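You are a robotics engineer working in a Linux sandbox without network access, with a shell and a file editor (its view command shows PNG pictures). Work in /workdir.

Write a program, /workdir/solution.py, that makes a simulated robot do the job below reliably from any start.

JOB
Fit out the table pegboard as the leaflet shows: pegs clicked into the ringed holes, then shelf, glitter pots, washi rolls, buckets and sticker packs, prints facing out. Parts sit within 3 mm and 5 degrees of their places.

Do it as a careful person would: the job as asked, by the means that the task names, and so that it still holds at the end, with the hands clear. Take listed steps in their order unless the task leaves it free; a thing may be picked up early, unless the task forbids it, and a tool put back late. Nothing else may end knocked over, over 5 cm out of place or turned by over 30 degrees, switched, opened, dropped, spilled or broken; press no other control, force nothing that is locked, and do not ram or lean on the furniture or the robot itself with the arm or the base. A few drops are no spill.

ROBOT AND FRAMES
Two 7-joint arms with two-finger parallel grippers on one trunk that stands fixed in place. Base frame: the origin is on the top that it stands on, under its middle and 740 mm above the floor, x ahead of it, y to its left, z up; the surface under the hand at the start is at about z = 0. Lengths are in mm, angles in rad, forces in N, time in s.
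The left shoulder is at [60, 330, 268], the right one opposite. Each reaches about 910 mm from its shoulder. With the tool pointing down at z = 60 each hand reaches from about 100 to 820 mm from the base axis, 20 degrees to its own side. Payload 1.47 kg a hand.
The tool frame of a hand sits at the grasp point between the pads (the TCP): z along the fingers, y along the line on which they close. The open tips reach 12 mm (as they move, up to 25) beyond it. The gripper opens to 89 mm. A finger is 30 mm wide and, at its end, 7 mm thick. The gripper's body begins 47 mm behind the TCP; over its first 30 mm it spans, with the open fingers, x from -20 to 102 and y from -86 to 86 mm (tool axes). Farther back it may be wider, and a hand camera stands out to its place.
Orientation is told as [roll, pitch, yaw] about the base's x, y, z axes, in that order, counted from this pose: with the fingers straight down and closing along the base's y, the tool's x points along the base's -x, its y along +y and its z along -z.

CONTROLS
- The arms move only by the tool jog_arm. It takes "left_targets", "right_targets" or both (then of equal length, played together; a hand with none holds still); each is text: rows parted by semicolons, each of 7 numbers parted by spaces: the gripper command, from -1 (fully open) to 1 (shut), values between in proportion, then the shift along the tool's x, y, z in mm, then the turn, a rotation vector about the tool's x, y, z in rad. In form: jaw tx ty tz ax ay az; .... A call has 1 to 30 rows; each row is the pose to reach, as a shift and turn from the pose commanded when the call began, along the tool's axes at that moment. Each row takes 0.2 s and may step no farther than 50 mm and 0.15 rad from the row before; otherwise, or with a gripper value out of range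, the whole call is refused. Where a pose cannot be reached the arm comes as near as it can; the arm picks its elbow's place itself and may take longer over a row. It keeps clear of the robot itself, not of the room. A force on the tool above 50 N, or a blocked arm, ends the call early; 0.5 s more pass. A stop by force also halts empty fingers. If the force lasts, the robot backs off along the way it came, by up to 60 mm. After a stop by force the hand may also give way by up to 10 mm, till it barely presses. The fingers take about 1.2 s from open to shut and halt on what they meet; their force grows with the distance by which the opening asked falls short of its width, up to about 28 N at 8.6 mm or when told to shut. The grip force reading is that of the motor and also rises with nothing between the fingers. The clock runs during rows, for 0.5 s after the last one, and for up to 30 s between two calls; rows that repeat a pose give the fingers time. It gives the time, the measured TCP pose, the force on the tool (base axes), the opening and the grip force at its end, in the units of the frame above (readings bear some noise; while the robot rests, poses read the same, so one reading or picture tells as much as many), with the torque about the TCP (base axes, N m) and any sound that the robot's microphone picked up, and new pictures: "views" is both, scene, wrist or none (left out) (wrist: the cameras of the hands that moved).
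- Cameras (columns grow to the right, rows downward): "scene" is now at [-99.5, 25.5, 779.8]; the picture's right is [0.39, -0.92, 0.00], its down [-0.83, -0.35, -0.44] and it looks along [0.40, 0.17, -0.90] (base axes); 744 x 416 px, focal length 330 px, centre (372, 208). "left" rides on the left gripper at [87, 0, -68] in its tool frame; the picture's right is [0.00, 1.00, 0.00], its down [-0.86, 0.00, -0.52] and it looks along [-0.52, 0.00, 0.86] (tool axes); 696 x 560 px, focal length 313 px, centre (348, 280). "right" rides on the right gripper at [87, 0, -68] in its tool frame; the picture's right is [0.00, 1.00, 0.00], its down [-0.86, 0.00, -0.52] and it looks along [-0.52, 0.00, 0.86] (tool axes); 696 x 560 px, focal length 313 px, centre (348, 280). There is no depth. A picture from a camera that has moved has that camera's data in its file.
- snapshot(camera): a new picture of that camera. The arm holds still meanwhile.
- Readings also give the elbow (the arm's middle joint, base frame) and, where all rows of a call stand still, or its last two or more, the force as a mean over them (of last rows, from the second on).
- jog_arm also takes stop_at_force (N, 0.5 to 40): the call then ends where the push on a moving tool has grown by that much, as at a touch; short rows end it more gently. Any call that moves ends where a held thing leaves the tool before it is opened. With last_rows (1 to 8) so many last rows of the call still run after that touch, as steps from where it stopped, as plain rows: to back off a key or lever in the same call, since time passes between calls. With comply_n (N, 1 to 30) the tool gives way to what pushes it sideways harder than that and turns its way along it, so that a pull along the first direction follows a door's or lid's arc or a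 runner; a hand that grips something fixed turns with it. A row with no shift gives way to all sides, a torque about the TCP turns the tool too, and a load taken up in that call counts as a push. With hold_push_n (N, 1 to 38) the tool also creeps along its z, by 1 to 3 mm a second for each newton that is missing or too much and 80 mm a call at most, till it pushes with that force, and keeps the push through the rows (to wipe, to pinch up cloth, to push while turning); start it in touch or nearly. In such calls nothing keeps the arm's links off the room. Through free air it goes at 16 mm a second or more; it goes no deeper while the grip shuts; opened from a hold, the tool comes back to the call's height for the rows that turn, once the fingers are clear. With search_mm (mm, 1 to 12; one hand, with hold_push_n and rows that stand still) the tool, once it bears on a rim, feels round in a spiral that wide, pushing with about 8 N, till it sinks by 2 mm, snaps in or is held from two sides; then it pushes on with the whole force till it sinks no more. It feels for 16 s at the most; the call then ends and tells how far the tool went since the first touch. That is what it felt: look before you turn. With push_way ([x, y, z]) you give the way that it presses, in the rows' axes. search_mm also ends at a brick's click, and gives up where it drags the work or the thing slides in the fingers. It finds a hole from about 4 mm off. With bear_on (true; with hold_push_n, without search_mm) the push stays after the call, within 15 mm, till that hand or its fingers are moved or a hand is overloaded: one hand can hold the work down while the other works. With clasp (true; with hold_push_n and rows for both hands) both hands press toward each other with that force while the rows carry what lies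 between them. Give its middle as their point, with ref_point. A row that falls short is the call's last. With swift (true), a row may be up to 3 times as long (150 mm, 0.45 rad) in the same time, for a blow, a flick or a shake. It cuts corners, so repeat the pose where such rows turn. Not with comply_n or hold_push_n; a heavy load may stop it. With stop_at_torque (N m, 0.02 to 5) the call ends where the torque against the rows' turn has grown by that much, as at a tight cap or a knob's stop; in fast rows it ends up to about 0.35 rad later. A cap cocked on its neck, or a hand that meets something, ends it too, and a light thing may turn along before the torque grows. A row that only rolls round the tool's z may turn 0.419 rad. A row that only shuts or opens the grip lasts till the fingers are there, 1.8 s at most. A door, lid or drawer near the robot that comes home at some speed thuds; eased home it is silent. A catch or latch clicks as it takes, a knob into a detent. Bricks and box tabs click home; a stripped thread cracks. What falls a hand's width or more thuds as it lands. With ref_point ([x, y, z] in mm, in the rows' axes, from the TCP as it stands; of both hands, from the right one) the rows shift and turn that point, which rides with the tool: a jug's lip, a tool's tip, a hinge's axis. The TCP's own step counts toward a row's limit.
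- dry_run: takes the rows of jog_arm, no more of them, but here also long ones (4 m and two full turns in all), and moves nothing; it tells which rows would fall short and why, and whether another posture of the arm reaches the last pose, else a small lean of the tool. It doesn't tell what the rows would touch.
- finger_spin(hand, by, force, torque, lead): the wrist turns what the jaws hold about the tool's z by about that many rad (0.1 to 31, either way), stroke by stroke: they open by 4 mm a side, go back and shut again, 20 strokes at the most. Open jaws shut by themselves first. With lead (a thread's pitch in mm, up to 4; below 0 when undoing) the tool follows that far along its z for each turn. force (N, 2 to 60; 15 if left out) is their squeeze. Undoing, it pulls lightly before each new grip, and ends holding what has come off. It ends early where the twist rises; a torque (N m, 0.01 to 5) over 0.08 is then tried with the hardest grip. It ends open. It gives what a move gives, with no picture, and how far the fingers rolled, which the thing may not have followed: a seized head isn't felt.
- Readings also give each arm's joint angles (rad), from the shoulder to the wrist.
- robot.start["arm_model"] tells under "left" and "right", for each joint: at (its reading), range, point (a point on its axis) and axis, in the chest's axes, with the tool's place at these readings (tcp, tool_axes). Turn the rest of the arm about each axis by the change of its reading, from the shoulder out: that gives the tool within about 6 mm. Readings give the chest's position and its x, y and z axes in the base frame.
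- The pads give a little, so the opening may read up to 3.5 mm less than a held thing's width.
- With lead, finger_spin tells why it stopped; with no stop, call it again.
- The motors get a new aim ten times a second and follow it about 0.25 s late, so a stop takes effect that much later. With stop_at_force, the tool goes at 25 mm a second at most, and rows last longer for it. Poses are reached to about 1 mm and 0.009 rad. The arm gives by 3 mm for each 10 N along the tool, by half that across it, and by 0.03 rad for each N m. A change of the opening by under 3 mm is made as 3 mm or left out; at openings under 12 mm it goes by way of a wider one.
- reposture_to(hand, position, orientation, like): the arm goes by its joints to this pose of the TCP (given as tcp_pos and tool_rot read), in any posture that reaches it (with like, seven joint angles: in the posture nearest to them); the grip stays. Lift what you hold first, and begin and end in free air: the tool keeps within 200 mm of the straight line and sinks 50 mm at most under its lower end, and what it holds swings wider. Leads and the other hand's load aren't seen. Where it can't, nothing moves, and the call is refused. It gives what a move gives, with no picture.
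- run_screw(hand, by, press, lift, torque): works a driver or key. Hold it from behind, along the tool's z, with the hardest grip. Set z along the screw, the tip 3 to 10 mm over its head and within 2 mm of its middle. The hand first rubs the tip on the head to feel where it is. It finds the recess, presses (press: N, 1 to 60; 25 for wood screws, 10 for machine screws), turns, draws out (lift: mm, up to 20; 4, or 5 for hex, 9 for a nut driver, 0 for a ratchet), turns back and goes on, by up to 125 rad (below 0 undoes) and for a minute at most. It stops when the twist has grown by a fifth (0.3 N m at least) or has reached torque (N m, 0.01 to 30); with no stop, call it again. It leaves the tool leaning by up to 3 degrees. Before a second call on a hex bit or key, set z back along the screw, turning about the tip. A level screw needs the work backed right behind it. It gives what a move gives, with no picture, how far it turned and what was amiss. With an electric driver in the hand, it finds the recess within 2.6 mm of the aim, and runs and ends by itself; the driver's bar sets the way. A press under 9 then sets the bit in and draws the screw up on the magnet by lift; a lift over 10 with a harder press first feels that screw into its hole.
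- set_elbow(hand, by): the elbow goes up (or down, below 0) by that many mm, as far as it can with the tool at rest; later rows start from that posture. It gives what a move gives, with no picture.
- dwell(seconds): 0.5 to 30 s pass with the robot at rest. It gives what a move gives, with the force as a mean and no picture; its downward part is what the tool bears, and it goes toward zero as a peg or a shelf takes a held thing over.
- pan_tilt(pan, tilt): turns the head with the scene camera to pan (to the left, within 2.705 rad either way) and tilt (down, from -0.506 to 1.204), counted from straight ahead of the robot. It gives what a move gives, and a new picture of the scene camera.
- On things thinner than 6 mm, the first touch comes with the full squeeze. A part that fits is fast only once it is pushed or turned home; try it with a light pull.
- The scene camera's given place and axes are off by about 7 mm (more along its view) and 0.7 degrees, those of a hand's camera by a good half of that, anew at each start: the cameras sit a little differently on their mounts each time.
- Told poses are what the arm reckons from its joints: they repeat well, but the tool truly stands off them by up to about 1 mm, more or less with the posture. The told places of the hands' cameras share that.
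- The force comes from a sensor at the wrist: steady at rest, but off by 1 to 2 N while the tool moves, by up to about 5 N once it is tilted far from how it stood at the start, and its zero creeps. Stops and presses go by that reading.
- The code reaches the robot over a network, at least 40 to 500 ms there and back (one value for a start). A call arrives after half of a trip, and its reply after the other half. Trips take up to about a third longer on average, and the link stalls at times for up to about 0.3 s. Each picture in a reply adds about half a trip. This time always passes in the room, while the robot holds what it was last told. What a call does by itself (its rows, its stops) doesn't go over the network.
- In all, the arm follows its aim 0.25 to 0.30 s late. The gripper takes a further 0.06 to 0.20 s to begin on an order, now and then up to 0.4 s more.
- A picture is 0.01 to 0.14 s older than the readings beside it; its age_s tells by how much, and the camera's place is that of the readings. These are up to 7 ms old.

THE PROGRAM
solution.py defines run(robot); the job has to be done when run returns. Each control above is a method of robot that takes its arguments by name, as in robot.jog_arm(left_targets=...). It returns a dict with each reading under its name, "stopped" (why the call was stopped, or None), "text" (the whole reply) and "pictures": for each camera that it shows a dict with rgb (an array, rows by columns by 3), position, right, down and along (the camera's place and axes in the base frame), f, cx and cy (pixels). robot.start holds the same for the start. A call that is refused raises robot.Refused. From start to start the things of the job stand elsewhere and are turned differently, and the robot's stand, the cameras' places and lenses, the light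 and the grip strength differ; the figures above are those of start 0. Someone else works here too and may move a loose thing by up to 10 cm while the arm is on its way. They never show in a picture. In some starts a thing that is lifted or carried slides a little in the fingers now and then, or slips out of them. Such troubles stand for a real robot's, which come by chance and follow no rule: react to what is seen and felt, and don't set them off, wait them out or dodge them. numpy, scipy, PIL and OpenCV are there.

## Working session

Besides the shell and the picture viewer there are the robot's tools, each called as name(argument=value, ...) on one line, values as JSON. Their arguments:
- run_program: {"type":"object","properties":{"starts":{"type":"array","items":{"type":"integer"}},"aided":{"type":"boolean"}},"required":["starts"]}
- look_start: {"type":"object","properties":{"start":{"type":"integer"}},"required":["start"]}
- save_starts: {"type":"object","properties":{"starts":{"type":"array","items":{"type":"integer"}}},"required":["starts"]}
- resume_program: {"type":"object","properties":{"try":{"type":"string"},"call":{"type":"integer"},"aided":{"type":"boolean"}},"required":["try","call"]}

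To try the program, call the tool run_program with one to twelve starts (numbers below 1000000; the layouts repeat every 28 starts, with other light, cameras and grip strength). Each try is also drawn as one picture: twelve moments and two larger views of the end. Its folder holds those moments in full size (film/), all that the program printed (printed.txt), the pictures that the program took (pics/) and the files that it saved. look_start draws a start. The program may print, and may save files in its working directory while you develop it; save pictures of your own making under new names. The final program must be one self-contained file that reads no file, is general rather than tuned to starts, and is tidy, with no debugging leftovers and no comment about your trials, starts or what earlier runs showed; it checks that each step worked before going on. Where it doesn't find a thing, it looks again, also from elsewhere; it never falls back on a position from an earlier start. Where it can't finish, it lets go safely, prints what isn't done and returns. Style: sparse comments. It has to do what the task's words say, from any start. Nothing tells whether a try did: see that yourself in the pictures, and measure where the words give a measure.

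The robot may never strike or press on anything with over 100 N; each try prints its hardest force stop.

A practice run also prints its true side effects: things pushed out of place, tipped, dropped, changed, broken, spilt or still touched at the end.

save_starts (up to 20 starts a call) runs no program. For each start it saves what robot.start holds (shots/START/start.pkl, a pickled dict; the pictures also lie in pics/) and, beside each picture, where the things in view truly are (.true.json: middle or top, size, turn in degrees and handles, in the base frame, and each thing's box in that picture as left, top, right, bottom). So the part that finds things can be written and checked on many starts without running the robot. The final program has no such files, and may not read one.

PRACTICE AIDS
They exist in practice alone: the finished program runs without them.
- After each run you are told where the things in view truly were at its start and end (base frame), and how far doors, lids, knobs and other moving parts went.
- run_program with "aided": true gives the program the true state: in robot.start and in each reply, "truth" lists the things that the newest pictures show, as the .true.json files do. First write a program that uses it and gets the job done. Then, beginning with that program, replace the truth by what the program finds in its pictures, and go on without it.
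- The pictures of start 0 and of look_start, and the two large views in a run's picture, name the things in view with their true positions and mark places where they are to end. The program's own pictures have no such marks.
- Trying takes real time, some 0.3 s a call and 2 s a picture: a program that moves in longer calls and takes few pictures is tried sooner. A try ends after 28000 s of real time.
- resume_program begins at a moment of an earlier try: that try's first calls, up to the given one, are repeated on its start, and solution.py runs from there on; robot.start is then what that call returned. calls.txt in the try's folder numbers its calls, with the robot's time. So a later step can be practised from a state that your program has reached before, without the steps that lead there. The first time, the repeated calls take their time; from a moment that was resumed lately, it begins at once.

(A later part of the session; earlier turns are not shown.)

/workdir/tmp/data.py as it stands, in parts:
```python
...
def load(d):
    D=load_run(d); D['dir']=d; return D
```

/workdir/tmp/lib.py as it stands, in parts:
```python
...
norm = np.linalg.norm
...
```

run_program(starts=[252,237,239,240,242,243,245,247,248,250], aided=true)

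```text
start 252: the program ran to its end; ended at 2022 s after 865 calls; force stops 0; side effects: none; picture: runs/031_start252/film.png
truly, at the start (base frame, mm): pot shelf middle [266.0, 529.0, 15.0], turned -96.0 degrees; gold glitter pot middle [403.0, 341.0, 28.0], turned -8.0 degrees; pink glitter pot middle [329.0, 371.0, 28.0], turned 72.0 degrees; blue glitter pot middle [390.0, 299.0, 28.0], turned -10.0 degrees; black dotted washi roll middle [64.0, -211.0, 8.0], turned 40.0 degrees; pink dotted washi roll middle [248.0, -98.0, 14.0], turned 157.0 degrees; teal dotted washi roll middle [140.0, -7.0, 8.0], turned 154.0 degrees; teal mini bucket middle [349.0, -174.0, 54.0], turned 39.0 degrees; red mini bucket middle [370.0, -44.0, 54.0], turned 90.0 degrees; star sticker pack middle [445.0, -195.0, 53.0], turned -90.0 degrees; dot sticker pack middle [445.0, -85.0, 53.0], turned -90.0 degrees; beech peg middle [377.0, 497.0, 49.0], turned 82.0 degrees; beech peg middle [371.0, 452.0, 49.0], turned 82.0 degrees; beech peg middle [365.0, 408.0, 49.0], turned 82.0 degrees; beech peg middle [421.0, 491.0, 49.0], turned 82.0 degrees; beech peg middle [416.0, 446.0, 49.0], turned 82.0 degrees
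truly, at the end (base frame, mm): pot shelf middle [545.0, 271.0, 248.0], turned -91.0 degrees; gold glitter pot middle [546.0, 332.0, 273.0], turned 102.0 degrees; pink glitter pot middle [544.0, 271.0, 273.0], turned -161.0 degrees; blue glitter pot middle [545.0, 210.0, 273.0], turned 97.0 degrees; black dotted washi roll middle [542.0, 341.0, 90.0], turned -91.0 degrees; pink dotted washi roll middle [542.0, 270.0, 91.0], turned -90.0 degrees; teal dotted washi roll middle [543.0, 200.0, 90.0], turned 89.0 degrees; teal mini bucket middle [531.0, 59.0, 130.0], turned 91.0 degrees; red mini bucket middle [530.0, -81.0, 131.0], turned 90.0 degrees; star sticker pack middle [546.0, 61.0, 274.0], turned -90.0 degrees; dot sticker pack middle [546.0, -79.0, 274.0], turned -90.0 degrees; beech peg middle [551.0, 200.0, 100.0], turned -90.0 degrees; beech peg middle [551.0, 270.0, 100.0], turned -89.0 degrees; beech peg middle [551.0, 340.0, 100.0], turned -90.0 degrees; beech peg middle [551.0, 340.0, 239.0], turned -95.0 degrees; beech peg middle [551.0, -80.0, 170.0], turned -90.0 degrees

start 237: the program ran to its end; ended at 1768 s after 817 calls; force stops 0; side effects: none; picture: runs/031_start237/film.png
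truly, at the start (base frame, mm): pot shelf middle [169.0, 464.0, 15.0], turned -27.0 degrees; gold glitter pot middle [458.0, 424.0, 28.0], turned 90.0 degrees; pink glitter pot middle [306.0, 426.0, 28.0], turned -41.0 degrees; blue glitter pot middle [386.0, 412.0, 28.0], turned 112.0 degrees; black dotted washi roll middle [182.0, 26.0, 8.0], turned -82.0 degrees; pink dotted washi roll middle [110.0, -19.0, 8.0], turned -54.0 degrees; teal dotted washi roll middle [257.0, -40.0, 14.0], turned 90.0 degrees; teal mini bucket middle [322.0, -97.0, 54.0], turned 93.0 degrees; red mini bucket middle [313.0, 58.0, 54.0], turned 136.0 degrees; star sticker pack middle [445.0, -95.0, 53.0], turned -90.0 degrees; dot sticker pack middle [439.0, 15.0, 54.0], turned -90.0 degrees; beech peg middle [364.0, 590.0, 49.0], turned 90.0 degrees; beech peg middle [364.0, 545.0, 49.0], turned 90.0 degrees; beech peg middle [363.0, 500.0, 49.0], turned 90.0 degrees; beech peg middle [409.0, 590.0, 49.0], turned 90.0 degrees; beech peg middle [409.0, 545.0, 49.0], turned 90.0 degrees
truly, at the end (base frame, mm): pot shelf middle [544.0, 370.0, 248.0], turned -91.0 degrees; gold glitter pot middle [545.0, 429.0, 273.0], turned 146.0 degrees; pink glitter pot middle [544.0, 369.0, 273.0], turned -177.0 degrees; blue glitter pot middle [544.0, 310.0, 273.0], turned -161.0 degrees; black dotted washi roll middle [544.0, 440.0, 91.0], turned -90.0 degrees; pink dotted washi roll middle [542.0, 371.0, 90.0], turned 87.0 degrees; teal dotted washi roll middle [543.0, 300.0, 90.0], turned -92.0 degrees; teal mini bucket middle [531.0, 159.0, 130.0], turned 90.0 degrees; red mini bucket middle [531.0, 21.0, 130.0], turned -90.0 degrees; star sticker pack middle [546.0, 160.0, 274.0],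 turned -90.0 degrees; dot sticker pack middle [545.0, 20.0, 274.0], turned -90.0 degrees; beech peg middle [551.0, 300.0, 100.0], turned -90.0 degrees; beech peg middle [551.0, 370.0, 100.0], turned -90.0 degrees; beech peg middle [551.0, 440.0, 100.0], turned 85.0 degrees; beech peg middle [551.0, 440.0, 239.0], turned 91.0 degrees; beech peg middle [551.0, 20.0, 169.0], turned -90.0 degrees

start 239: the program ran to its end; ended at 1952 s after 780 calls; force stops 0; side effects: none; picture: runs/031_start239/film.png
truly, at the start (base frame, mm): pot shelf middle [253.0, 557.0, 16.0], turned 98.0 degrees; gold glitter pot middle [459.0, 400.0, 28.0], turned 78.0 degrees; pink glitter pot middle [307.0, 415.0, 28.0], turned -26.0 degrees; blue glitter pot middle [380.0, 457.0, 28.0], turned 167.0 degrees; black dotted washi roll middle [129.0, 3.0, 8.0], turned 140.0 degrees; pink dotted washi roll middle [277.0, 3.0, 14.0], turned -117.0 degrees; teal dotted washi roll middle [133.0, -116.0, 8.0], turned -113.0 degrees; teal mini bucket middle [348.0, -116.0, 54.0], turned -109.0 degrees; red mini bucket middle [371.0, 3.0, 54.0], turned 29.0 degrees; star sticker pack middle [445.0, -95.0, 53.0], turned -90.0 degrees; dot sticker pack middle [445.0, 15.0, 53.0], turned -90.0 degrees; beech peg middle [360.0, 590.0, 49.0], turned 90.0 degrees; beech peg middle [360.0, 545.0, 49.0], turned 90.0 degrees; beech peg middle [360.0, 500.0, 49.0], turned 90.0 degrees; beech peg middle [405.0, 590.0, 49.0], turned 90.0 degrees; beech peg middle [405.0, 545.0, 49.0], turned 90.0 degrees
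truly, at the end (base frame, mm): pot shelf middle [544.0, 370.0, 248.0], turned -90.0 degrees; gold glitter pot middle [543.0, 429.0, 273.0], turned 123.0 degrees; pink glitter pot middle [544.0, 370.0, 273.0], turned 123.0 degrees; blue glitter pot middle [543.0, 309.0, 273.0], turned -116.0 degrees; black dotted washi roll middle [543.0, 440.0, 91.0], turned -90.0 degrees; pink dotted washi roll middle [542.0, 371.0, 90.0], turned 90.0 degrees; teal dotted washi roll middle [544.0, 300.0, 90.0], turned 92.0 degrees; teal mini bucket middle [531.0, 159.0, 130.0], turned -90.0 degrees; red mini bucket middle [532.0, 20.0, 131.0], turned 90.0 degrees; star sticker pack middle [545.0, 161.0, 274.0], turned -90.0 degrees; dot sticker pack middle [545.0, 21.0, 274.0], turned -90.0 degrees; beech peg middle [551.0, 300.0, 100.0], turned -89.0 degrees; beech peg middle [550.0, 370.0, 100.0], turned 91.0 degrees; beech peg middle [551.0, 440.0, 100.0], turned 92.0 degrees; beech peg middle [551.0, 440.0, 239.0], turned 89.0 degrees; beech peg middle [551.0, 20.0, 170.0], turned 91.0 degrees

start 240: the program ran to its end; ended at 2024 s after 912 calls; force stops 0; side effects: none; picture: runs/031_start240/film.png
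truly, at the start (base frame, mm): pot shelf middle [229.0, 492.0, 15.0], turned -151.0 degrees; gold glitter pot middle [436.0, 321.0, 28.0], turned -74.0 degrees; pink glitter pot middle [309.0, 349.0, 28.0], turned 47.0 degrees; blue glitter pot middle [383.0, 351.0, 28.0], turned 84.0 degrees; black dotted washi roll middle [86.0, -198.0, 8.0], turned 141.0 degrees; pink dotted washi roll middle [156.0, -79.0, 8.0], turned 5.0 degrees; teal dotted washi roll middle [252.0, -221.0, 14.0], turned 154.0 degrees; teal mini bucket middle [399.0, -113.0, 54.0], turned 90.0 degrees; red mini bucket middle [360.0, -31.0, 54.0], turned -62.0 degrees; star sticker pack middle [452.0, -183.0, 53.0], turned -89.0 degrees; dot sticker pack middle [450.0, -73.0, 53.0], turned -89.0 degrees; beech peg middle [366.0, 519.0, 49.0], turned 84.0 degrees; beech peg middle [361.0, 474.0, 49.0], turned 84.0 degrees; beech peg middle [356.0, 429.0, 49.0], turned 84.0 degrees; beech peg middle [410.0, 514.0, 49.0], turned 84.0 degrees; beech peg middle [405.0, 469.0, 49.0], turned 84.0 degrees
truly, at the end (base frame, mm): pot shelf middle [544.0, 270.0, 248.0], turned -90.0 degrees; gold glitter pot middle [545.0, 330.0, 273.0], turned -13.0 degrees; pink glitter pot middle [544.0, 270.0, 273.0], turned -117.0 degrees; blue glitter pot middle [544.0, 210.0, 273.0], turned -50.0 degrees; black dotted washi roll middle [543.0, 340.0, 91.0], turned 91.0 degrees; pink dotted washi roll middle [542.0, 270.0, 91.0], turned -90.0 degrees; teal dotted washi roll middle [543.0, 200.0, 91.0], turned 92.0 degrees; teal mini bucket middle [531.0, 60.0, 130.0], turned 90.0 degrees; red mini bucket middle [531.0, -81.0, 131.0], turned 90.0 degrees; star sticker pack middle [546.0, 60.0, 274.0],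 turned -91.0 degrees; dot sticker pack middle [546.0, -80.0, 274.0], turned -90.0 degrees; beech peg middle [551.0, 200.0, 100.0], turned -89.0 degrees; beech peg middle [551.0, 270.0, 100.0], turned -89.0 degrees; beech peg middle [551.0, 340.0, 100.0], turned 91.0 degrees; beech peg middle [551.0, -80.0, 170.0], turned -90.0 degrees; beech peg middle [551.0, 60.0, 169.0], turned 92.0 degrees

start 242: the program ran to its end; ended at 2231 s after 864 calls; force stops 0; side effects: none; picture: runs/031_start242/film.png
truly, at the start (base frame, mm): pot shelf middle [158.0, 67.0, 16.0], turned -10.0 degrees; gold glitter pot middle [367.0, 38.0, 28.0], turned 78.0 degrees; pink glitter pot middle [253.0, 152.0, 28.0], turned -126.0 degrees; blue glitter pot middle [304.0, 64.0, 28.0], turned 172.0 degrees; black dotted washi roll middle [208.0, -398.0, 14.0], turned -112.0 degrees; pink dotted washi roll middle [207.0, -312.0, 14.0], turned 90.0 degrees; teal mini bucket middle [332.0, -434.0, 54.0], turned 130.0 degrees; red mini bucket middle [315.0, -302.0, 54.0], turned -12.0 degrees; star sticker pack middle [395.0, -445.0, 53.0], turned -90.0 degrees; dot sticker pack middle [395.0, -335.0, 53.0], turned -90.0 degrees; beech peg middle [308.0, 219.0, 49.0], turned 78.0 degrees; beech peg middle [299.0, 175.0, 49.0], turned 78.0 degrees; beech peg middle [289.0, 131.0, 49.0], turned 78.0 degrees; beech peg middle [352.0, 210.0, 49.0], turned 78.0 degrees; beech peg middle [343.0, 166.0, 49.0], turned 78.0 degrees; beech peg middle [333.0, 122.0, 49.0], turned 78.0 degrees
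truly, at the end (base frame, mm): pot shelf middle [494.0, 20.0, 248.0], turned 90.0 degrees; gold glitter pot middle [494.0, 80.0, 273.0], turned 123.0 degrees; pink glitter pot middle [494.0, 20.0, 273.0], turned 71.0 degrees; blue glitter pot middle [494.0, -40.0, 273.0], turned -11.0 degrees; black dotted washi roll middle [492.0, 89.0, 91.0], turned 91.0 degrees; pink dotted washi roll middle [492.0, 22.0, 91.0], turned -91.0 degrees; teal dotted washi roll middle [494.0, -49.0, 91.0], turned 92.0 degrees; teal mini bucket middle [482.0, -190.0, 131.0], turned 89.0 degrees; red mini bucket middle [481.0, -331.0, 131.0], turned 90.0 degrees; star sticker pack middle [496.0, -190.0, 274.0], turned -90.0 degrees; dot sticker pack middle [494.0, -329.0, 275.0], turned -90.0 degrees; beech peg middle [501.0, -50.0, 100.0], turned -90.0 degrees; beech peg middle [501.0, 20.0, 100.0], turned 90.0 degrees; beech peg middle [501.0, 90.0, 100.0], turned 91.0 degrees; beech peg middle [500.0, 91.0, 239.0], turned 92.0 degrees; beech peg middle [501.0, -330.0, 170.0], turned -89.0 degrees
   !! the right arm did not get through (stopped in row 26 (right hand): the held thing left the tool; the commanded pose is now the measured one) [287.45   1.68] call 630

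start 243: the program ran to its end; ended at 2193 s after 924 calls; force stops 0; side effects: none; picture: runs/031_start243/film.png
truly, at the start (base frame, mm): pot shelf middle [143.0, 607.0, 15.0], turned 56.0 degrees; gold glitter pot middle [401.0, 583.0, 28.0], turned 43.0 degrees; pink glitter pot middle [288.0, 576.0, 28.0], turned -17.0 degrees; blue glitter pot middle [346.0, 557.0, 28.0], turned 94.0 degrees; black dotted washi roll middle [62.0, 140.0, 8.0], turned 99.0 degrees; pink dotted washi roll middle [209.0, 166.0, 14.0], turned -99.0 degrees; teal dotted washi roll middle [92.0, 210.0, 8.0], turned 86.0 degrees; teal mini bucket middle [329.0, 39.0, 54.0], turned 165.0 degrees; red mini bucket middle [279.0, 219.0, 54.0], turned -72.0 degrees; star sticker pack middle [401.0, 75.0, 53.0], turned -90.0 degrees; dot sticker pack middle [401.0, 185.0, 53.0], turned -90.0 degrees; beech peg middle [301.0, 720.0, 49.0], turned 94.0 degrees; beech peg middle [304.0, 675.0, 49.0], turned 94.0 degrees; beech peg middle [307.0, 630.0, 49.0], turned 94.0 degrees; beech peg middle [346.0, 723.0, 49.0], turned 94.0 degrees; beech peg middle [349.0, 678.0, 49.0], turned 94.0 degrees
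truly, at the end (base frame, mm): pot shelf middle [494.0, 520.0, 248.0], turned -90.0 degrees; gold glitter pot middle [494.0, 580.0, 273.0], turned 90.0 degrees; pink glitter pot middle [493.0, 521.0, 273.0], turned 79.0 degrees; blue glitter pot middle [494.0, 460.0, 273.0], turned 142.0 degrees; black dotted washi roll middle [492.0, 590.0, 91.0], turned 91.0 degrees; pink dotted washi roll middle [492.0, 520.0, 91.0], turned 90.0 degrees; teal dotted washi roll middle [493.0, 451.0, 90.0], turned 89.0 degrees; teal mini bucket middle [481.0, 310.0, 130.0], turned 90.0 degrees; red mini bucket middle [481.0, 170.0, 130.0], turned -90.0 degrees; star sticker pack middle [495.0, 311.0, 274.0], turned -90.0 degrees; dot sticker pack middle [496.0, 170.0, 275.0], turned -90.0 degrees; beech peg middle [501.0, 450.0, 100.0], turned 92.0 degrees; beech peg middle [500.0, 520.0, 100.0], turned 90.0 degrees; beech peg middle [500.0, 590.0, 100.0], turned 90.0 degrees; beech peg middle [499.0, 590.0, 239.0], turned -84.0 degrees; beech peg middle [501.0, 170.0, 169.0], turned 87.0 degrees

start 245: the program ran to its end; ended at 1911 s after 908 calls; force stops 0; side effects: none; picture: runs/031_start245/film.png
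truly, at the start (base frame, mm): pot shelf middle [237.0, 340.0, 18.0], turned 69.0 degrees; gold glitter pot middle [406.0, 163.0, 28.0], turned 123.0 degrees; pink glitter pot middle [330.0, 376.0, 28.0], turned 170.0 degrees; blue glitter pot middle [308.0, 327.0, 28.0], turned -68.0 degrees; black dotted washi roll middle [278.0, -145.0, 14.0], turned 9.0 degrees; pink dotted washi roll middle [66.0, -133.0, 8.0], turned 81.0 degrees; teal dotted washi roll middle [248.0, -221.0, 14.0], turned 24.0 degrees; teal mini bucket middle [362.0, -324.0, 54.0], turned 45.0 degrees; red mini bucket middle [357.0, -192.0, 54.0], turned 141.0 degrees; star sticker pack middle [445.0, -295.0, 53.0], turned -90.0 degrees; dot sticker pack middle [445.0, -185.0, 53.0], turned -90.0 degrees; beech peg middle [366.0, 368.0, 49.0], turned 72.0 degrees; beech peg middle [353.0, 325.0, 49.0], turned 72.0 degrees; beech peg middle [339.0, 282.0, 49.0], turned 72.0 degrees; beech peg middle [409.0, 354.0, 49.0], turned 72.0 degrees; beech peg middle [395.0, 311.0, 49.0], turned 72.0 degrees
truly, at the end (base frame, mm): pot shelf middle [545.0, 170.0, 248.0], turned -90.0 degrees; gold glitter pot middle [545.0, 229.0, 272.0], turned 35.0 degrees; pink glitter pot middle [545.0, 169.0, 272.0], turned 151.0 degrees; blue glitter pot middle [544.0, 109.0, 272.0], turned 145.0 degrees; black dotted washi roll middle [543.0, 240.0, 91.0], turned -85.0 degrees; pink dotted washi roll middle [542.0, 171.0, 91.0], turned -90.0 degrees; teal dotted washi roll middle [542.0, 100.0, 91.0], turned -90.0 degrees; teal mini bucket middle [531.0, -40.0, 130.0], turned 93.0 degrees; red mini bucket middle [530.0, -180.0, 130.0], turned -90.0 degrees; star sticker pack middle [546.0, -39.0, 275.0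], turned -91.0 degrees; dot sticker pack middle [545.0, -180.0, 274.0], turned -90.0 degrees; beech peg middle [551.0, 100.0, 100.0], turned 91.0 degrees; beech peg middle [551.0, 170.0, 100.0], turned 90.0 degrees; beech peg middle [551.0, 240.0, 100.0], turned 90.0 degrees; beech peg middle [550.0, 240.0, 239.0], turned -89.0 degrees; beech peg middle [551.0, -180.0, 169.0], turned -85.0 degrees
   !! the left arm did not get through (stopped in row 20 (left hand): the held thing left the tool; the commanded pose is now the measured one) [170.84   0.88] call 452
   !! the left arm did not get through (stopped in row 25 (left hand): the held thing left the tool; the commanded pose is now the measured one) [72.65  0.13] call 486

start 247: the program ran to its end; ended at 1742 s after 851 calls; force stops 0; side effects: none; picture: runs/031_start247/film.png
truly, at the start (base frame, mm): pot shelf middle [174.0, 558.0, 15.0], turned 37.0 degrees; gold glitter pot middle [310.0, 670.0, 28.0], turned 136.0 degrees; pink glitter pot middle [330.0, 474.0, 28.0], turned 175.0 degrees; blue glitter pot middle [386.0, 511.0, 28.0], turned -170.0 degrees; black dotted washi roll middle [133.0, 85.0, 8.0], turned -173.0 degrees; pink dotted washi roll middle [134.0, 193.0, 8.0], turned -143.0 degrees; teal dotted washi roll middle [272.0, -19.0, 14.0], turned 117.0 degrees; teal mini bucket middle [395.0, 53.0, 54.0], turned 71.0 degrees; red mini bucket middle [358.0, 171.0, 54.0], turned 70.0 degrees; star sticker pack middle [449.0, 16.0, 53.0], turned -91.0 degrees; dot sticker pack middle [451.0, 126.0, 53.0], turned -91.0 degrees; beech peg middle [352.0, 660.0, 49.0], turned 87.0 degrees; beech peg middle [350.0, 615.0, 49.0], turned 87.0 degrees; beech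 peg middle [347.0, 570.0, 49.0], turned 87.0 degrees; beech peg middle [397.0, 657.0, 49.0], turned 87.0 degrees; beech peg middle [395.0, 612.0, 49.0], turned 87.0 degrees
truly, at the end (base frame, mm): pot shelf middle [544.0, 470.0, 248.0], turned -90.0 degrees; gold glitter pot middle [544.0, 530.0, 273.0], turned 166.0 degrees; pink glitter pot middle [543.0, 470.0, 273.0], turned -128.0 degrees; blue glitter pot middle [544.0, 410.0, 273.0], turned -95.0 degrees; black dotted washi roll middle [543.0, 541.0, 91.0], turned -90.0 degrees; pink dotted washi roll middle [542.0, 470.0, 91.0], turned -89.0 degrees; teal dotted washi roll middle [542.0, 401.0, 91.0], turned 90.0 degrees; teal mini bucket middle [531.0, 260.0, 131.0], turned 90.0 degrees; red mini bucket middle [531.0, 119.0, 131.0], turned 89.0 degrees; star sticker pack middle [546.0, 260.0, 274.0], turned -90.0 degrees; dot sticker pack middle [546.0, 120.0, 274.0], turned -90.0 degrees; beech peg middle [551.0, 400.0, 100.0], turned -90.0 degrees; beech peg middle [551.0, 470.0, 100.0], turned 90.0 degrees; beech peg middle [551.0, 541.0, 100.0], turned -91.0 degrees; beech peg middle [550.0, 540.0, 239.0], turned -172.0 degrees; beech peg middle [551.0, 120.0, 169.0], turned 89.0 degrees

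start 248: the program ran to its end; ended at 2247 s after 959 calls; force stops 0; side effects: none; picture: runs/031_start248/film.png
truly, at the start (base frame, mm): pot shelf middle [106.0, 686.0, 15.0], turned 128.0 degrees; gold glitter pot middle [371.0, 513.0, 28.0], turned 132.0 degrees; pink glitter pot middle [260.0, 573.0, 28.0], turned -137.0 degrees; blue glitter pot middle [300.0, 517.0, 28.0], turned 74.0 degrees; black dotted washi roll middle [99.0, 215.0, 8.0], turned -133.0 degrees; pink dotted washi roll middle [219.0, 137.0, 14.0], turned -168.0 degrees; teal dotted washi roll middle [25.0, 131.0, 8.0], turned -87.0 degrees; teal mini bucket middle [279.0, 20.0, 54.0], turned -160.0 degrees; red mini bucket middle [291.0, 212.0, 54.0], turned 109.0 degrees; star sticker pack middle [395.0, 55.0, 53.0], turned -90.0 degrees; dot sticker pack middle [395.0, 165.0, 53.0], turned -90.0 degrees; beech peg middle [284.0, 718.0, 49.0], turned 87.0 degrees; beech peg middle [282.0, 673.0, 49.0], turned 87.0 degrees; beech peg middle [279.0, 628.0, 49.0], turned 87.0 degrees; beech peg middle [329.0, 715.0, 49.0], turned 87.0 degrees; beech peg middle [327.0, 670.0, 49.0], turned 87.0 degrees
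truly, at the end (base frame, mm): pot shelf middle [493.0, 521.0, 248.0], turned -90.0 degrees; gold glitter pot middle [493.0, 582.0, 272.0], turned -167.0 degrees; pink glitter pot middle [493.0, 522.0, 272.0], turned -48.0 degrees; blue glitter pot middle [492.0, 462.0, 272.0], turned 178.0 degrees; black dotted washi roll middle [492.0, 590.0, 91.0], turned -89.0 degrees; pink dotted washi roll middle [492.0, 521.0, 91.0], turned -89.0 degrees; teal dotted washi roll middle [492.0, 451.0, 91.0], turned -89.0 degrees; teal mini bucket middle [481.0, 312.0, 130.0], turned -89.0 degrees; red mini bucket middle [480.0, 170.0, 131.0], turned 89.0 degrees; star sticker pack middle [495.0, 310.0, 274.0], turned -90.0 degrees; dot sticker pack middle [495.0, 170.0, 275.0], turned -90.0 degrees; beech peg middle [501.0, 450.0, 100.0], turned -90.0 degrees; beech peg middle [500.0, 520.0, 100.0], turned 90.0 degrees; beech peg middle [500.0, 591.0, 100.0], turned 89.0 degrees; beech peg middle [500.0, 590.0, 239.0], turned -82.0 degrees; beech peg middle [501.0, 170.0, 170.0], turned 88.0 degrees

start 250: the program ran to its end; ended at 1850 s after 854 calls; force stops 0; side effects: none; picture: runs/031_start250/film.png
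truly, at the start (base frame, mm): pot shelf middle [211.0, 182.0, 15.0], turned -165.0 degrees; gold glitter pot middle [406.0, 197.0, 28.0], turned -5.0 degrees; pink glitter pot middle [320.0, 339.0, 28.0], turned 177.0 degrees; blue glitter pot middle [346.0, 206.0, 28.0], turned 30.0 degrees; black dotted washi roll middle [74.0, -182.0, 8.0], turned -140.0 degrees; pink dotted washi roll middle [263.0, -162.0, 14.0], turned 90.0 degrees; teal dotted washi roll middle [177.0, -130.0, 8.0], turned -103.0 degrees; teal mini bucket middle [368.0, -268.0, 54.0], turned 83.0 degrees; red mini bucket middle [348.0, -184.0, 54.0], turned -90.0 degrees; star sticker pack middle [451.0, -293.0, 53.0], turned -90.0 degrees; dot sticker pack middle [450.0, -183.0, 53.0], turned -90.0 degrees; beech peg middle [354.0, 382.0, 49.0], turned 90.0 degrees; beech peg middle [354.0, 337.0, 49.0], turned 90.0 degrees; beech peg middle [353.0, 292.0, 49.0], turned 90.0 degrees; beech peg middle [399.0, 381.0, 49.0], turned 90.0 degrees; beech peg middle [399.0, 336.0, 49.0], turned 90.0 degrees
truly, at the end (base frame, mm): pot shelf middle [545.0, 169.0, 248.0], turned 90.0 degrees; gold glitter pot middle [545.0, 229.0, 273.0], turned 14.0 degrees; pink glitter pot middle [545.0, 169.0, 273.0], turned 17.0 degrees; blue glitter pot middle [544.0, 109.0, 273.0], turned -44.0 degrees; black dotted washi roll middle [542.0, 241.0, 91.0], turned 87.0 degrees; pink dotted washi roll middle [542.0, 171.0, 91.0], turned -90.0 degrees; teal dotted washi roll middle [542.0, 99.0, 91.0], turned -90.0 degrees; teal mini bucket middle [531.0, -40.0, 131.0], turned -90.0 degrees; red mini bucket middle [532.0, -181.0, 131.0], turned -90.0 degrees; star sticker pack middle [547.0, -39.0,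 274.0], turned -91.0 degrees; dot sticker pack middle [546.0, -179.0, 274.0], turned -91.0 degrees; beech peg middle [551.0, 100.0, 100.0], turned 91.0 degrees; beech peg middle [551.0, 170.0, 100.0], turned 88.0 degrees; beech peg middle [551.0, 240.0, 100.0], turned 90.0 degrees; beech peg middle [551.0, 240.0, 239.0], turned -92.0 degrees; beech peg middle [551.0, -180.0, 169.0], turned 74.0 degrees
```

```bash
cd /workdir && for d in runs/031_start*; do echo $d $(grep -c "leant" $d/log.txt); grep ">>>" $d/log.txt | grep "trouble\|WEAK\|press\|mend\|DROP\|SEEK\|END\|slide " | grep -v measure | cut -c5-140; done; cat tmp/acc.py | head -30
```

```text
runs/031_start237 0
  WEAK peg 2
press peg 2 t264 #102 right cost 4.3 ?
  press True True
  WEAK peg 6
mend peg 6 t522 #217 left cost 1.6 g2
  !trouble no place to look from look
  !trouble no place to look from look
  !trouble no place to look from look
mend dot pack t1676 #783 left cost 1.3 g1
END 1767.8 cpu 132 rss 335 board [575.5 229.3  99.7] []
runs/031_start239 0
  WEAK peg 2
  WEAK peg 6
mend peg 6 t510 #181 left cost 1.7 g2
  !trouble the right arm does not take the posture travel
  !trouble the right arm does not take the posture travel
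  !trouble the right arm does not take the posture travel
  !trouble no place to look from look
mend dot pack t1859 #746 left cost 1.4 g3
END 1951.5 cpu 128 rss 333 board [574.9 230.1 100.3] []
runs/031_start240 0
  WEAK peg 2
press peg 2 t262 #93 right cost 3.0 ?
  press True True
  WEAK peg 6
mend peg 6 t595 #234 left cost 1.6 g2
  !trouble the arm can't follow fail
  !trouble reposture_to was refused: it found no way there; nothing moved call
  !trouble reposture_to was refused: it found no way there; nothing moved call
  !trouble reposture_to was refused: it found no way there; nothing moved call
  !trouble reposture_to was refused: it found no way there; nothing moved call
  !trouble the right arm does not take the posture travel
  !trouble the right arm does not take the posture fail
  !trouble reposture_to was refused: it found no way there; nothing moved call
  !trouble reposture_to was refused: it found no way there; nothing moved call
  !trouble reposture_to was refused: it found no way there; nothing moved call
  !trouble reposture_to was refused: it found no way there; nothing moved call
  !trouble the right arm does not take the posture travel
  !trouble the right arm does not take the posture fail
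  !trouble reposture_to was refused: it found no way there; nothing moved call
  !trouble reposture_to was refused: it found no way there; nothing moved call
  !trouble reposture_to was refused: it found no way there; nothing moved call
  !trouble reposture_to was refused: it found no way there; nothing moved call
  !trouble the right arm does not take the posture travel
  !trouble the right arm does not take the posture fail
  !trouble the way to it is not clear clear_for
  !trouble reposture_to was refused: it found no way there; nothing moved call
  !trouble the arm can't follow fail
  !trouble no place to look from look
  !trouble no place to look from look
  !trouble no place to look from look
END 2024.0 cpu 147 rss 333 board [575.8 130.  100. ] []
runs/031_start242 0
  WEAK peg 2
press peg 2 t233 #83 left cost 1.1 ?
  press True True
  !trouble no clear way for the arm route
  WEAK peg 6
  !trouble the fingers missed it fail
  DROP red bucket #631 at [331. -47. 174.] hung False
  SEEK red bucket #631 fallen True near [331.26 -47.41 174.34]
  DROP star pack #701 at [ 399. -447.  102.] hung False
  SEEK star pack #701 fallen True near [ 398.77 -446.96  101.96]
END 2230.7 cpu 207 rss 393 board [ 524.8 -120.4  100.1] []
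runs/031_start243 0
  !trouble no place to look from look
  WEAK peg 2
press peg 2 t259 #103 left cost 2.6 ?
  press True True
press peg 4 t488 #198 left cost 7.1 ?
  press True True
  WEAK peg 6
mend teal bucket t1858 #774 right cost 3.1 g23
END 2193.1 cpu 150 rss 331 board [525.8 379.3 100. ] []
runs/031_start245 0
  WEAK peg 2
press peg 2 t224 #90 left cost 1.9 ?
  press True True
  WEAK peg 6
mend peg 6 t512 #209 right cost 1.5 g2
  DROP pink pot #453 at [384. 131. 203.] hung False
  SEEK pink pot #453 fallen True near [383.83 131.25 202.72]
  DROP pink pot #487 at [496. 100. 308.] hung False
  SEEK pink pot #487 fallen True near [495.51  99.7  307.64]
  !trouble no place to look from look
  !trouble no place to look from look
END 1910.8 cpu 158 rss 360 board [575.1  29.2 100. ] []
runs/031_start247 0
  WEAK peg 2
press peg 2 t251 #106 left cost 2.7 ?
  press True True
  WEAK peg 6
  !trouble it was not where it had been pick
END 1741.7 cpu 126 rss 336 board [574.5 330.7 100.3] []
runs/031_start248 0
  !trouble no place to look from look
  WEAK peg 2
press peg 2 t246 #94 left cost 2.6 ?
  press True True
press peg 4 t450 #182 left cost 6.9 ?
  press True True
  WEAK peg 6
mend peg 6 t646 #263 left cost 0.5 g2
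  !trouble no clear way for the arm route
  !trouble no clear way for the arm fail
  !trouble reposture_to was refused: it found no way there; nothing moved call
  !trouble reposture_to was refused: it found no way there; nothing moved call
END 2247.2 cpu 153 rss 338 board [524.3 381.4 100.2] []
runs/031_start250 0
  WEAK peg 2
press peg 2 t220 #81 left cost 1.8 ?
  press True True
  WEAK peg 6
mend peg 6 t525 #214 right cost 1.3 g0
  !trouble reposture_to was refused: it found no way there; nothing moved call
  !trouble the right arm met something glide
  !trouble the right arm met something fail
  !trouble the right arm met something glide
  !trouble the right arm met something fail
  !trouble the right arm met something glide
  !trouble the right arm met something fail
  !trouble the right arm met something glide
  !trouble the right arm met something fail
END 1849.5 cpu 139 rss 351 board [574.9  28.4 100.7] []
runs/031_start252 0
  WEAK peg 2
press peg 2 t296 #106 right cost 3.0 ?
  press True True
  WEAK peg 6
  !trouble the hole was not found back_out
  !trouble reposture_to was refused: it found no way there; nothing moved call
  !trouble no place to look from look
mend gold pot t1978 #851 left cost 1.7 g1
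END 2022.0 cpu 135 rss 329 board [575.  130.4  99.9] []
# acc.py RUN...: error of measure/check near the board, relative to the board estimate
import sys,glob,re,numpy as np,collections
np.set_printoptions(suppress=True,precision=1,linewidth=170)
E=collections.defaultdict(list)
for R in sys.argv[1:]:
  for d in sorted(glob.glob(f'runs/{R}_start*')):
    L=[re.sub(r'\s+',' ',l[4:]).replace('[ ','[').strip() for l in open(d+'/log.txt') if l.startswith('>>>')]
    e=[l for l in L if l.startswith('END')]
    if not e: continue
    b=np.array(re.search(r'board \[(.*?)\]',e[0])[1].split(),float); db=np.array([(b[0]-575+25)%50-25,(b[1]-30+25)%50-25,b[2]-100]); cur=step=None
    for l in L:
        m=re.match(r'(pick|mend|press) (.*) t\d',l)
        if m: cur=m[2].split()[-1] if not m[2].startswith('peg') else 'peg'
        if re.match(r'(place|hand_over|set_down|mend|inspect)',l): step=l.split()[0]
        m=re.search(r'est-true \[(.*?)\]',l)
        if m and l.startswith(('measure','check')) and step in('place','mend','inspect') and 'False L' not in l:
            k=cur if l.startswith('measure') else re.match(r'check (.*) v\d',l)[1].split()[-1]
            n=re.search(r' v(\d\S*)',l)[1].count(',')+1
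            E[k,l.split()[0],step,n].append((np.array(m[1].split(),float)-db,d[-3:]))
for k in sorted(E):
    a=np.array([x for x,_ in E[k]]); print(k,len(a),'med',np.median(a,0),'sd',1.48*np.median(abs(a-np.median(a,0)),0),'worst x',[(round(x[0],1).item(),s) for x,s in sorted(E[k],key=lambda x:-abs(x[0][0]))[:3]])
```

View /workdir/runs/031_start252/film.png

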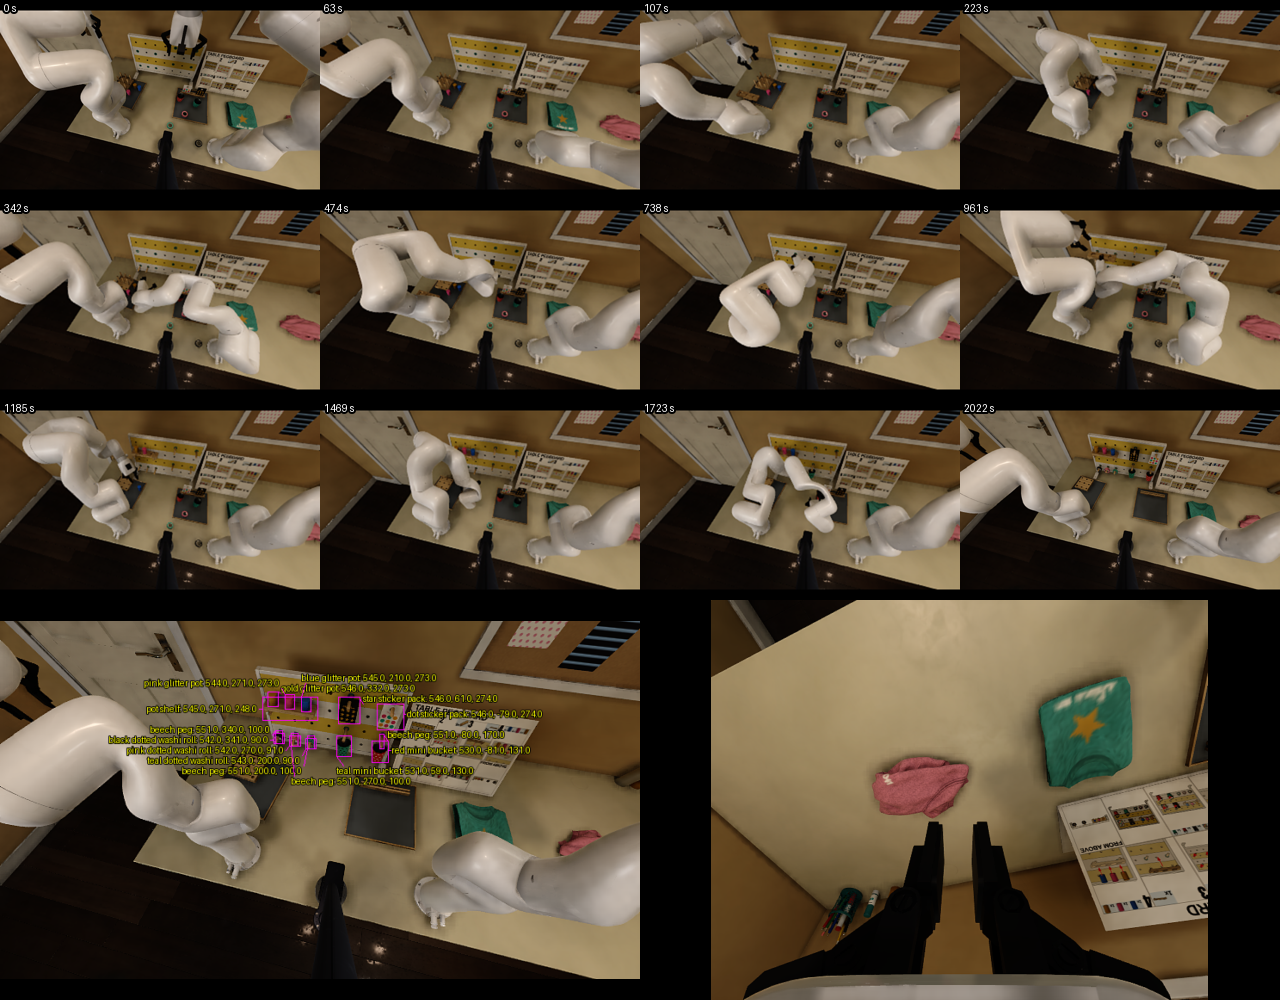

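```bash
cd /workdir && cat > tmp/endpos.py <<'EOF'
import sys,glob,pickle,numpy as np,collections
sys.path.insert(0,'tmp'); from lib import *
import lib,__main__
np.set_printoptions(suppress=True,precision=1,linewidth=170)
G={'shelf':(32,1,249),'gold':(32,1-60/70,273.5),'pink glit':(32,1,273.5),'blue':(32,1+60/70,273.5),'black':(32.5,0,91.2),'pink dot':(32.5,1,91.2),'teal dot':(32.5,2,91.2),'teal mini':(44.3,4,131),'red':(44.3,6,131),'star':(29.7,4,274.5),'dot st':(29.7,6,274.5)}
for R in sys.argv[1:]:
    E=collections.defaultdict(list)
    for d in sorted(glob.glob(f'runs/{R}_start*')):
        try: D=pickle.load(open(d+'/shots.pkl','rb'))
        except Exception as e: continue
        b=D['board'][:3,3]; face=round((b[0]-575)/50)*50+575; yc=round((b[1]-30)/50)*50+30
        T={}
        for s in D['shots']:
            for t in s['truth'] or []: T[t['name']]=t
        for k,(o,c,z) in G.items():
            t=[t for n,t in T.items() if k in n][0]; e=np.array(t['centre'])-(face-o,yc+(3-c)*70,z)
            if norm(e)<12: E[k].append(np.r_[e,t['tilt'] if np.isscalar(t['tilt']) else 0])
    print(R)
    for k,v in E.items():
        v=np.array(v); print(f'  {k:10}',len(v),'mean',v.mean(0),'sd',v.std(0),'norms',np.sort(norm(v[:,:3],axis=1))[-3:],'x',v[:,0] if k in('shelf','gold','blue') else '')
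EOF
OMP_NUM_THREADS=1 timeout 300 python tmp/endpos.py 028 029 031; grep ">>>" runs/031_start252/log.txt | sed -n '/pick shelf/,/pick black/p;/inspect/,$p' | cut -c5-190
```

```text
028
  shelf      9 mean [-1.2 -0.1 -1.1  2. ] sd [1.5 0.6 0.3 0. ] norms [1.4 2.4 5.5] x [-2. -1.  0. -5.  0.  0. -1. -1. -1.]
  gold       9 mean [-1.6 -0.4 -0.7  2. ] sd [2.1 0.8 0.4 0. ] norms [2.1 2.3 7.4] x [-2. -1. -1. -7. -1.  0. -2.  0.  0.]
  pink glit  9 mean [-1.8 -0.7 -0.8  2. ] sd [1.  0.9 0.5 0. ] norms [2.3 3.9 4.7] x 
  blue       9 mean [-1.9  0.  -0.9  2. ] sd [1.3 1.1 0.5 0. ] norms [2.3 4.3 4.7] x [-4. -1. -1. -4. -2.  0. -2. -1. -2.]
  black      9 mean [-0.1  0.3 -0.6 90.6] sd [0.8 0.8 0.5 0.5] norms [1.6 1.9 2.2] x 
  pink dot   9 mean [ 0.6  0.1 -0.5 90.2] sd [1.3 0.6 0.5 0.4] norms [1.9 2.8 2.9] x 
  teal dot   9 mean [ 0.1  0.3 -0.4 90.1] sd [1.1 0.9 0.4 0.3] norms [1.9 2.1 2.2] x 
  teal mini  9 mean [ 0.2 -0.3 -0.7  1.3] sd [0.3 0.7 0.5 0.8] norms [1.4 1.4 1.4] x 
  red        9 mean [-0.  -0.2 -0.6  1.1] sd [0.9 0.6 0.5 0.7] norms [1.6 1.6 1.7] x 
  star       9 mean [ 0.9  0.4 -0.3  1.3] sd [0.6 0.7 0.4 0.5] norms [1.8 1.8 2. ] x 
  dot st     9 mean [ 0.6  0.1 -0.2  1. ] sd [0.3 0.7 0.5 0.5] norms [1.3 1.3 1.3] x 
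029
  shelf      9 mean [-1.   0.1 -1.   2. ] sd [1.1 0.6 0.  0. ] norms [2.2 2.2 2.4] x [-1.  1.  0. -1. -2. -2.  0. -2. -2.]
  gold       9 mean [-1.   0.2 -0.7  2. ] sd [1.1 0.8 0.4 0. ] norms [2.1 2.7 3.4] x [-1.  0.  0.  0. -3. -2.  0. -1. -2.]
  pink glit  9 mean [-1.7  0.3 -0.8  2. ] sd [1.4 0.5 0.5 0. ] norms [3.  3.4 3.4] x 
  blue       9 mean [-2.3  0.2 -1.2  2. ] sd [1.5 0.8 0.5 0. ] norms [4.3 4.3 4.3] x [-1. -1.  0. -3. -3. -4. -1. -4. -4.]
  black      9 mean [-0.1  0.1 -0.6 90.3] sd [0.5 0.7 0.5 0.5] norms [1.3 1.6 1.6] x 
  pink dot   9 mean [-0.2 -0.1 -0.8 90.7] sd [0.7 0.9 0.5 0.5] norms [1.6 1.6 1.6] x 
  teal dot   9 mean [ 0.2 -0.3 -0.6 90.2] sd [0.9 0.5 0.5 0.4] norms [1.8 1.9 2.2] x 
  teal mini  9 mean [ 0.5 -0.4 -0.7  1.9] sd [0.6 0.5 0.5 1. ] norms [1.6 1.6 1.9] x 
  red        9 mean [ 0.6 -0.1 -0.6  1.7] sd [0.5 0.7 0.5 0.7] norms [1.6 1.6 1.6] x 
  star       9 mean [ 0.3  0.1 -0.1  1.1] sd [0.8 0.6 0.5 0.6] norms [1.2 1.4 2. ] x 
  dot st     8 mean [-0.3  0.  -0.1  1.2] sd [0.5 0.7 0.5 0.4] norms [1.2 1.2 1.7] x 
031
  shelf      10 mean [ 1.2  0.1 -1.   1.8] sd [0.6 0.5 0.  0.4] norms [2.2 2.4 2.4] x [1. 1. 1. 1. 1. 2. 1. 0. 2. 2.]
  gold       10 mean [ 1.4  0.  -0.7  1.8] sd [0.9 1.1 0.4 0.4] norms [2.5 2.7 3.6] x [2. 0. 2. 1. 1. 2. 1. 0. 2. 3.]
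  pink glit  10 mean [ 0.9  0.1 -0.7 19.4] sd [ 0.7  0.9  0.4 52.9] norms [2.3 2.5 2.7] x 
  blue       10 mean [ 0.8 -0.1 -0.7  1.8] sd [0.7 0.8 0.4 0.4] norms [2.1 2.1 2.7] x [ 1.  0.  1.  1.  1.  1.  1. -1.  1.  2.]
  black      10 mean [ 0.1  0.2 -0.3 90.1] sd [0.7 0.6 0.3 0.3] norms [1.1 1.5 1.6] x 
  pink dot   10 mean [-0.5  0.7 -0.4 90.1] sd [0.  0.6 0.4 0.3] norms [1.6 1.6 2.1] x 
  teal dot   10 mean [ 0.3  0.3 -0.6 90.2] sd [0.7 0.6 0.5 0.4] norms [1.6 1.8 1.9] x 
  teal mini  10 mean [ 0.4 -0.1 -0.7  0.9] sd [0.3 0.8 0.5 0.7] norms [1.4 1.4 2.3] x 
  red        10 mean [ 0.2 -0.4 -0.3  1.6] sd [0.7 0.7 0.5 0.9] norms [1.3 1.4 1.6] x 
  star       10 mean [ 0.5  0.5 -0.4  1.4] sd [0.6 0.5 0.3 0.5] norms [1.3 1.3 2. ] x 
  dot st     10 mean [ 0.1  0.4 -0.2  1.1] sd [0.7 0.5 0.5 0.5] norms [1.3 1.3 1.7] x 
pick shelf t845 #326 left cost 1.5 g6
  confirm v43l,44l True L0.72 moved [0.3 0.6 0.5] est-true [-0.2  0.6  0.5] yaw -96 tilt 2
 hand_over t878 #341 cost 5.8
  !trouble reposture_to was refused: it found no way there; nothing moved call
  measure v45l,46r L0.52 slide [-0.6  0.4  1.  -0.6  0.3  0.1] arm [0. 0. 0.] w 54.0 est-true [1.4 0.9 0.3] yaw 0 tilt 1
 place t927 #365 cost 2.3
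  measure v47r,48l L0.79 slide [ 2.2 -0.1  2.5  0.   0.8  0.4] arm [ 0.5 -0.6  1.5] w 14.8 est-true [-1.   0.2 -0.5] yaw -89 tilt 1
  check shelf v49r,50l True L0.72 done True off [ 1.5  0.8 -0.6 -0.1  0.3 -0.1] est-true [ 0.1  0.2 -0. ] yaw -90 tilt 0
pick gold pot t983 #390 left cost 2.6 g1
  confirm v51l,52l True L0.89 moved [0.4 0.4 0. ] est-true [-0.6  0.7 -0.3] yaw -8 tilt 0
 place t1025 #408 cost 2.0
  measure v53l,54r L0.70 slide [-2.2 -0.   0.6 -0.  -2.6 -0. ] arm [0. 0. 0.] w 29.2 est-true [-1.3  0.5 -1.1] yaw 102 tilt 0
  peck 3 [-0.4  1.3 -1.8] [-0.6 -0.4 -0.9]
  check gold pot v55l,56r True L0.47 done True off [ 1.2  1.  -0.8 -1.  -1.4 -0. ] est-true [-0.8  0.2 -0.5] yaw 102 tilt 2
pick pink pot t1081 #435 left cost 3.1 g0
  confirm v57l,58l True L0.71 moved [0.3 0.2 0. ] est-true [-0.4  0.4  0.2] yaw 72 tilt 0
 place t1120 #452 cost 2.3
  measure v59l,60r L0.69 slide [-0.6  0.1 -0.6 -0.  -0.6  0. ] arm [0.2 0.1 0.3] w 29.2 est-true [0.  0.1 0.2] yaw -161 tilt 0
  peck 1 [ 0.2 -0.1  0.9] [ 0.  -0.4 -0.7]
  check pink pot v61l,62r True L0.48 done True off [-0.2 -0.1 -0.7 -0.1 -0.8  0. ] est-true [-0.4  0.4 -0.5] yaw -161 tilt 2
pick blue pot t1165 #474 left cost 3.0 g0
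  confirm v63l,64l True L0.74 moved [ 0.6  0.4 -0. ] est-true [-0.2 -0.1 -0.1] yaw -10 tilt 0
 place t1203 #490 cost 1.8
  measure v65l,66r L0.76 slide [-0.4  0.4 -0.9 -0.1 -1.3  0.1] arm [0.1 0.3 0.1] w 30.0 est-true [-0.6  0.7  0.7] yaw 97 tilt 0
  peck 1 [ 0.4 -0.3  1.4] [ 0.5 -0.2 -0.3]
  check blue pot v67l,68r True L0.47 done True off [-0.1 -0.5 -0.2  0.4 -0.2 -0. ] est-true [-1.4  0.9 -0.5] yaw 97 tilt 2
pick black roll t1246 #511 right cost 11.3 g3
inspect t1922 #833
  check shelf v111l,112l True L0.58 done True off [ 2.1  1.1 -1.4  0.1 -1.2 -0.6] est-true [-0.1  0.5  0. ] yaw -91 tilt 2
  check gold pot v111l,112l False L0.40 done False off [ 0.2  0.8 -0.1 -1.2  0.1  0.5] est-true [-0.8  0.2 -0.5] yaw 102 tilt 2
  check pink pot v111l,112l True L0.50 done True off [-0.8 -0.1  0.  -0.2  0.2 -0. ] est-true [-0.4  0.3 -0.4] yaw -161 tilt 2
  check blue pot v111l,112l True L0.49 done True off [ 0.1 -0.4 -0.2  0.9  1.2  0. ] est-true [-1.1  1.1 -0.7] yaw 97 tilt 2
  check black roll v111l,112l True L0.79 done True off [-0.2  0.9 -1.  -0.  -0.5 -0.9] est-true [-0.   0.3  0.2] yaw -91 tilt 91
  check pink roll v111l,112l True L0.78 done True off [-0.9  0.5 -0.6  0.   0.1 -0.3] est-true [-0.6  0.8 -0.4] yaw -90 tilt 90
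  check teal roll v111l,112l True L0.80 done True off [ 0.3 -0.4 -0.8  0.   0.2 -0.6] est-true [-0.3 -0.1  0.3] yaw 89 tilt 90
  check teal bucket v113l,114l True L0.72 done True off [-0.1 -0.8 -0.2 -1.2 -0.1 -0.4] est-true [-0.3  0.6  0.7] yaw 91 tilt 1
  check red bucket v113l,114l True L0.69 done True off [-0.2 -1.5  1.  -2.   0.4  0.7] est-true [ 0.8 -0.2  0.9] yaw 90 tilt 2
  check star pack v113l,114l True L0.85 done True off [ 1.3  0.8 -0.6  1.1 -1.4 -0.2] est-true [ 0.7  0.2 -0.2] yaw -90 tilt 2
  check dot pack v113l,114l True L0.84 done True off [-0.3  0.6 -0.2  1.6 -0.7  1.4] est-true [-0.6 -0.1  0.3] yaw -90 tilt 2
mend gold pot t1978 #851 left cost 1.7 g1
  check gold pot v115l,116r True L0.52 done True off [-0.   1.6  0.1  1.6  0.1  0. ] est-true [-1.1  1.  -0.3] yaw 102 tilt 2
END 2022.0 cpu 135 rss 329 board [575.  130.4  99.9] []
```

```bash
cd /workdir && grep ">>>" runs/031_start250/log.txt | grep -B8 -A6 "met something glide" | cut -c5-170 | head -60; grep -n "met something glide" runs/031_start250/log.txt
```

```text
  measure v81l,82r L0.74 slide [-1.5 -0.  -0.   0.1 -0.4  0. ] arm [0. 0. 0.] w 42.9 est-true [ 0.5 -1.9  0.6] yaw -90 tilt 90
  check pink roll v83l,84r True L0.79 done True off [-0.8  1.1 -0.3  0.   0.2 -0.1] est-true [-0.3 -1.5  0.5] yaw -90 tilt 90
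pick teal roll t1270 #568 left cost 2.1 g2
  confirm v85l,86l True L0.93 moved [-2.   1.2  0. ] est-true [-0.6 -0.7 -0.6] yaw -103 tilt 0
 place t1305 #585 cost 1.1
  measure v87l,88r L0.67 slide [ 0.6  0.2 -0.6 -0.   0.3 -0. ] arm [-0.1 -0.1  0.2] w 43.2 est-true [-0.1 -1.7 -0. ] yaw 96 tilt 90
  check teal roll v89l,90r True L0.84 done True off [-0.  -1.4 -0.8 -0.  -0.7 -0.7] est-true [ 0.4 -2.   0.1] yaw -90 tilt 90
pick teal bucket t1362 #610 right cost 16.2 g35
  !trouble the right arm met something glide
  !trouble the right arm met something fail
pick teal bucket t1396 #620 right cost 16.2 g35
  !trouble the right arm met something glide
  !trouble the right arm met something fail
pick teal bucket t1402 #624 right cost 18.2 g35
  !trouble the right arm met something glide
  !trouble the right arm met something fail
pick teal bucket t1407 #628 right cost 20.2 g35
  !trouble the right arm met something glide
  !trouble the right arm met something fail
pick teal bucket t1412 #632 left cost 7.2 p164
  confirm v91l,92l True L0.79 moved [-2.7  0.7  0.5] est-true [-1.3 -1.3  0.9] yaw 83 tilt 0
  review star pack v91l,92l moved [-4.  2. -1.] est-true [-0.3 -1.5 -0.1] yaw -90 tilt 7
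 set_down t1466 #661 cost 2.2
  measure v93l,94r L0.69 slide [-0.5  0.4 -6.8  1.6  5.6 -0.4] arm [0. 0. 0.] w 50.8 est-true [-1.8 -1.7  0.6] yaw 150 tilt 9
740:>>>   !trouble the right arm met something glide
747:>>>   !trouble the right arm met something glide
754:>>>   !trouble the right arm met something glide
761:>>>   !trouble the right arm met something glide
```

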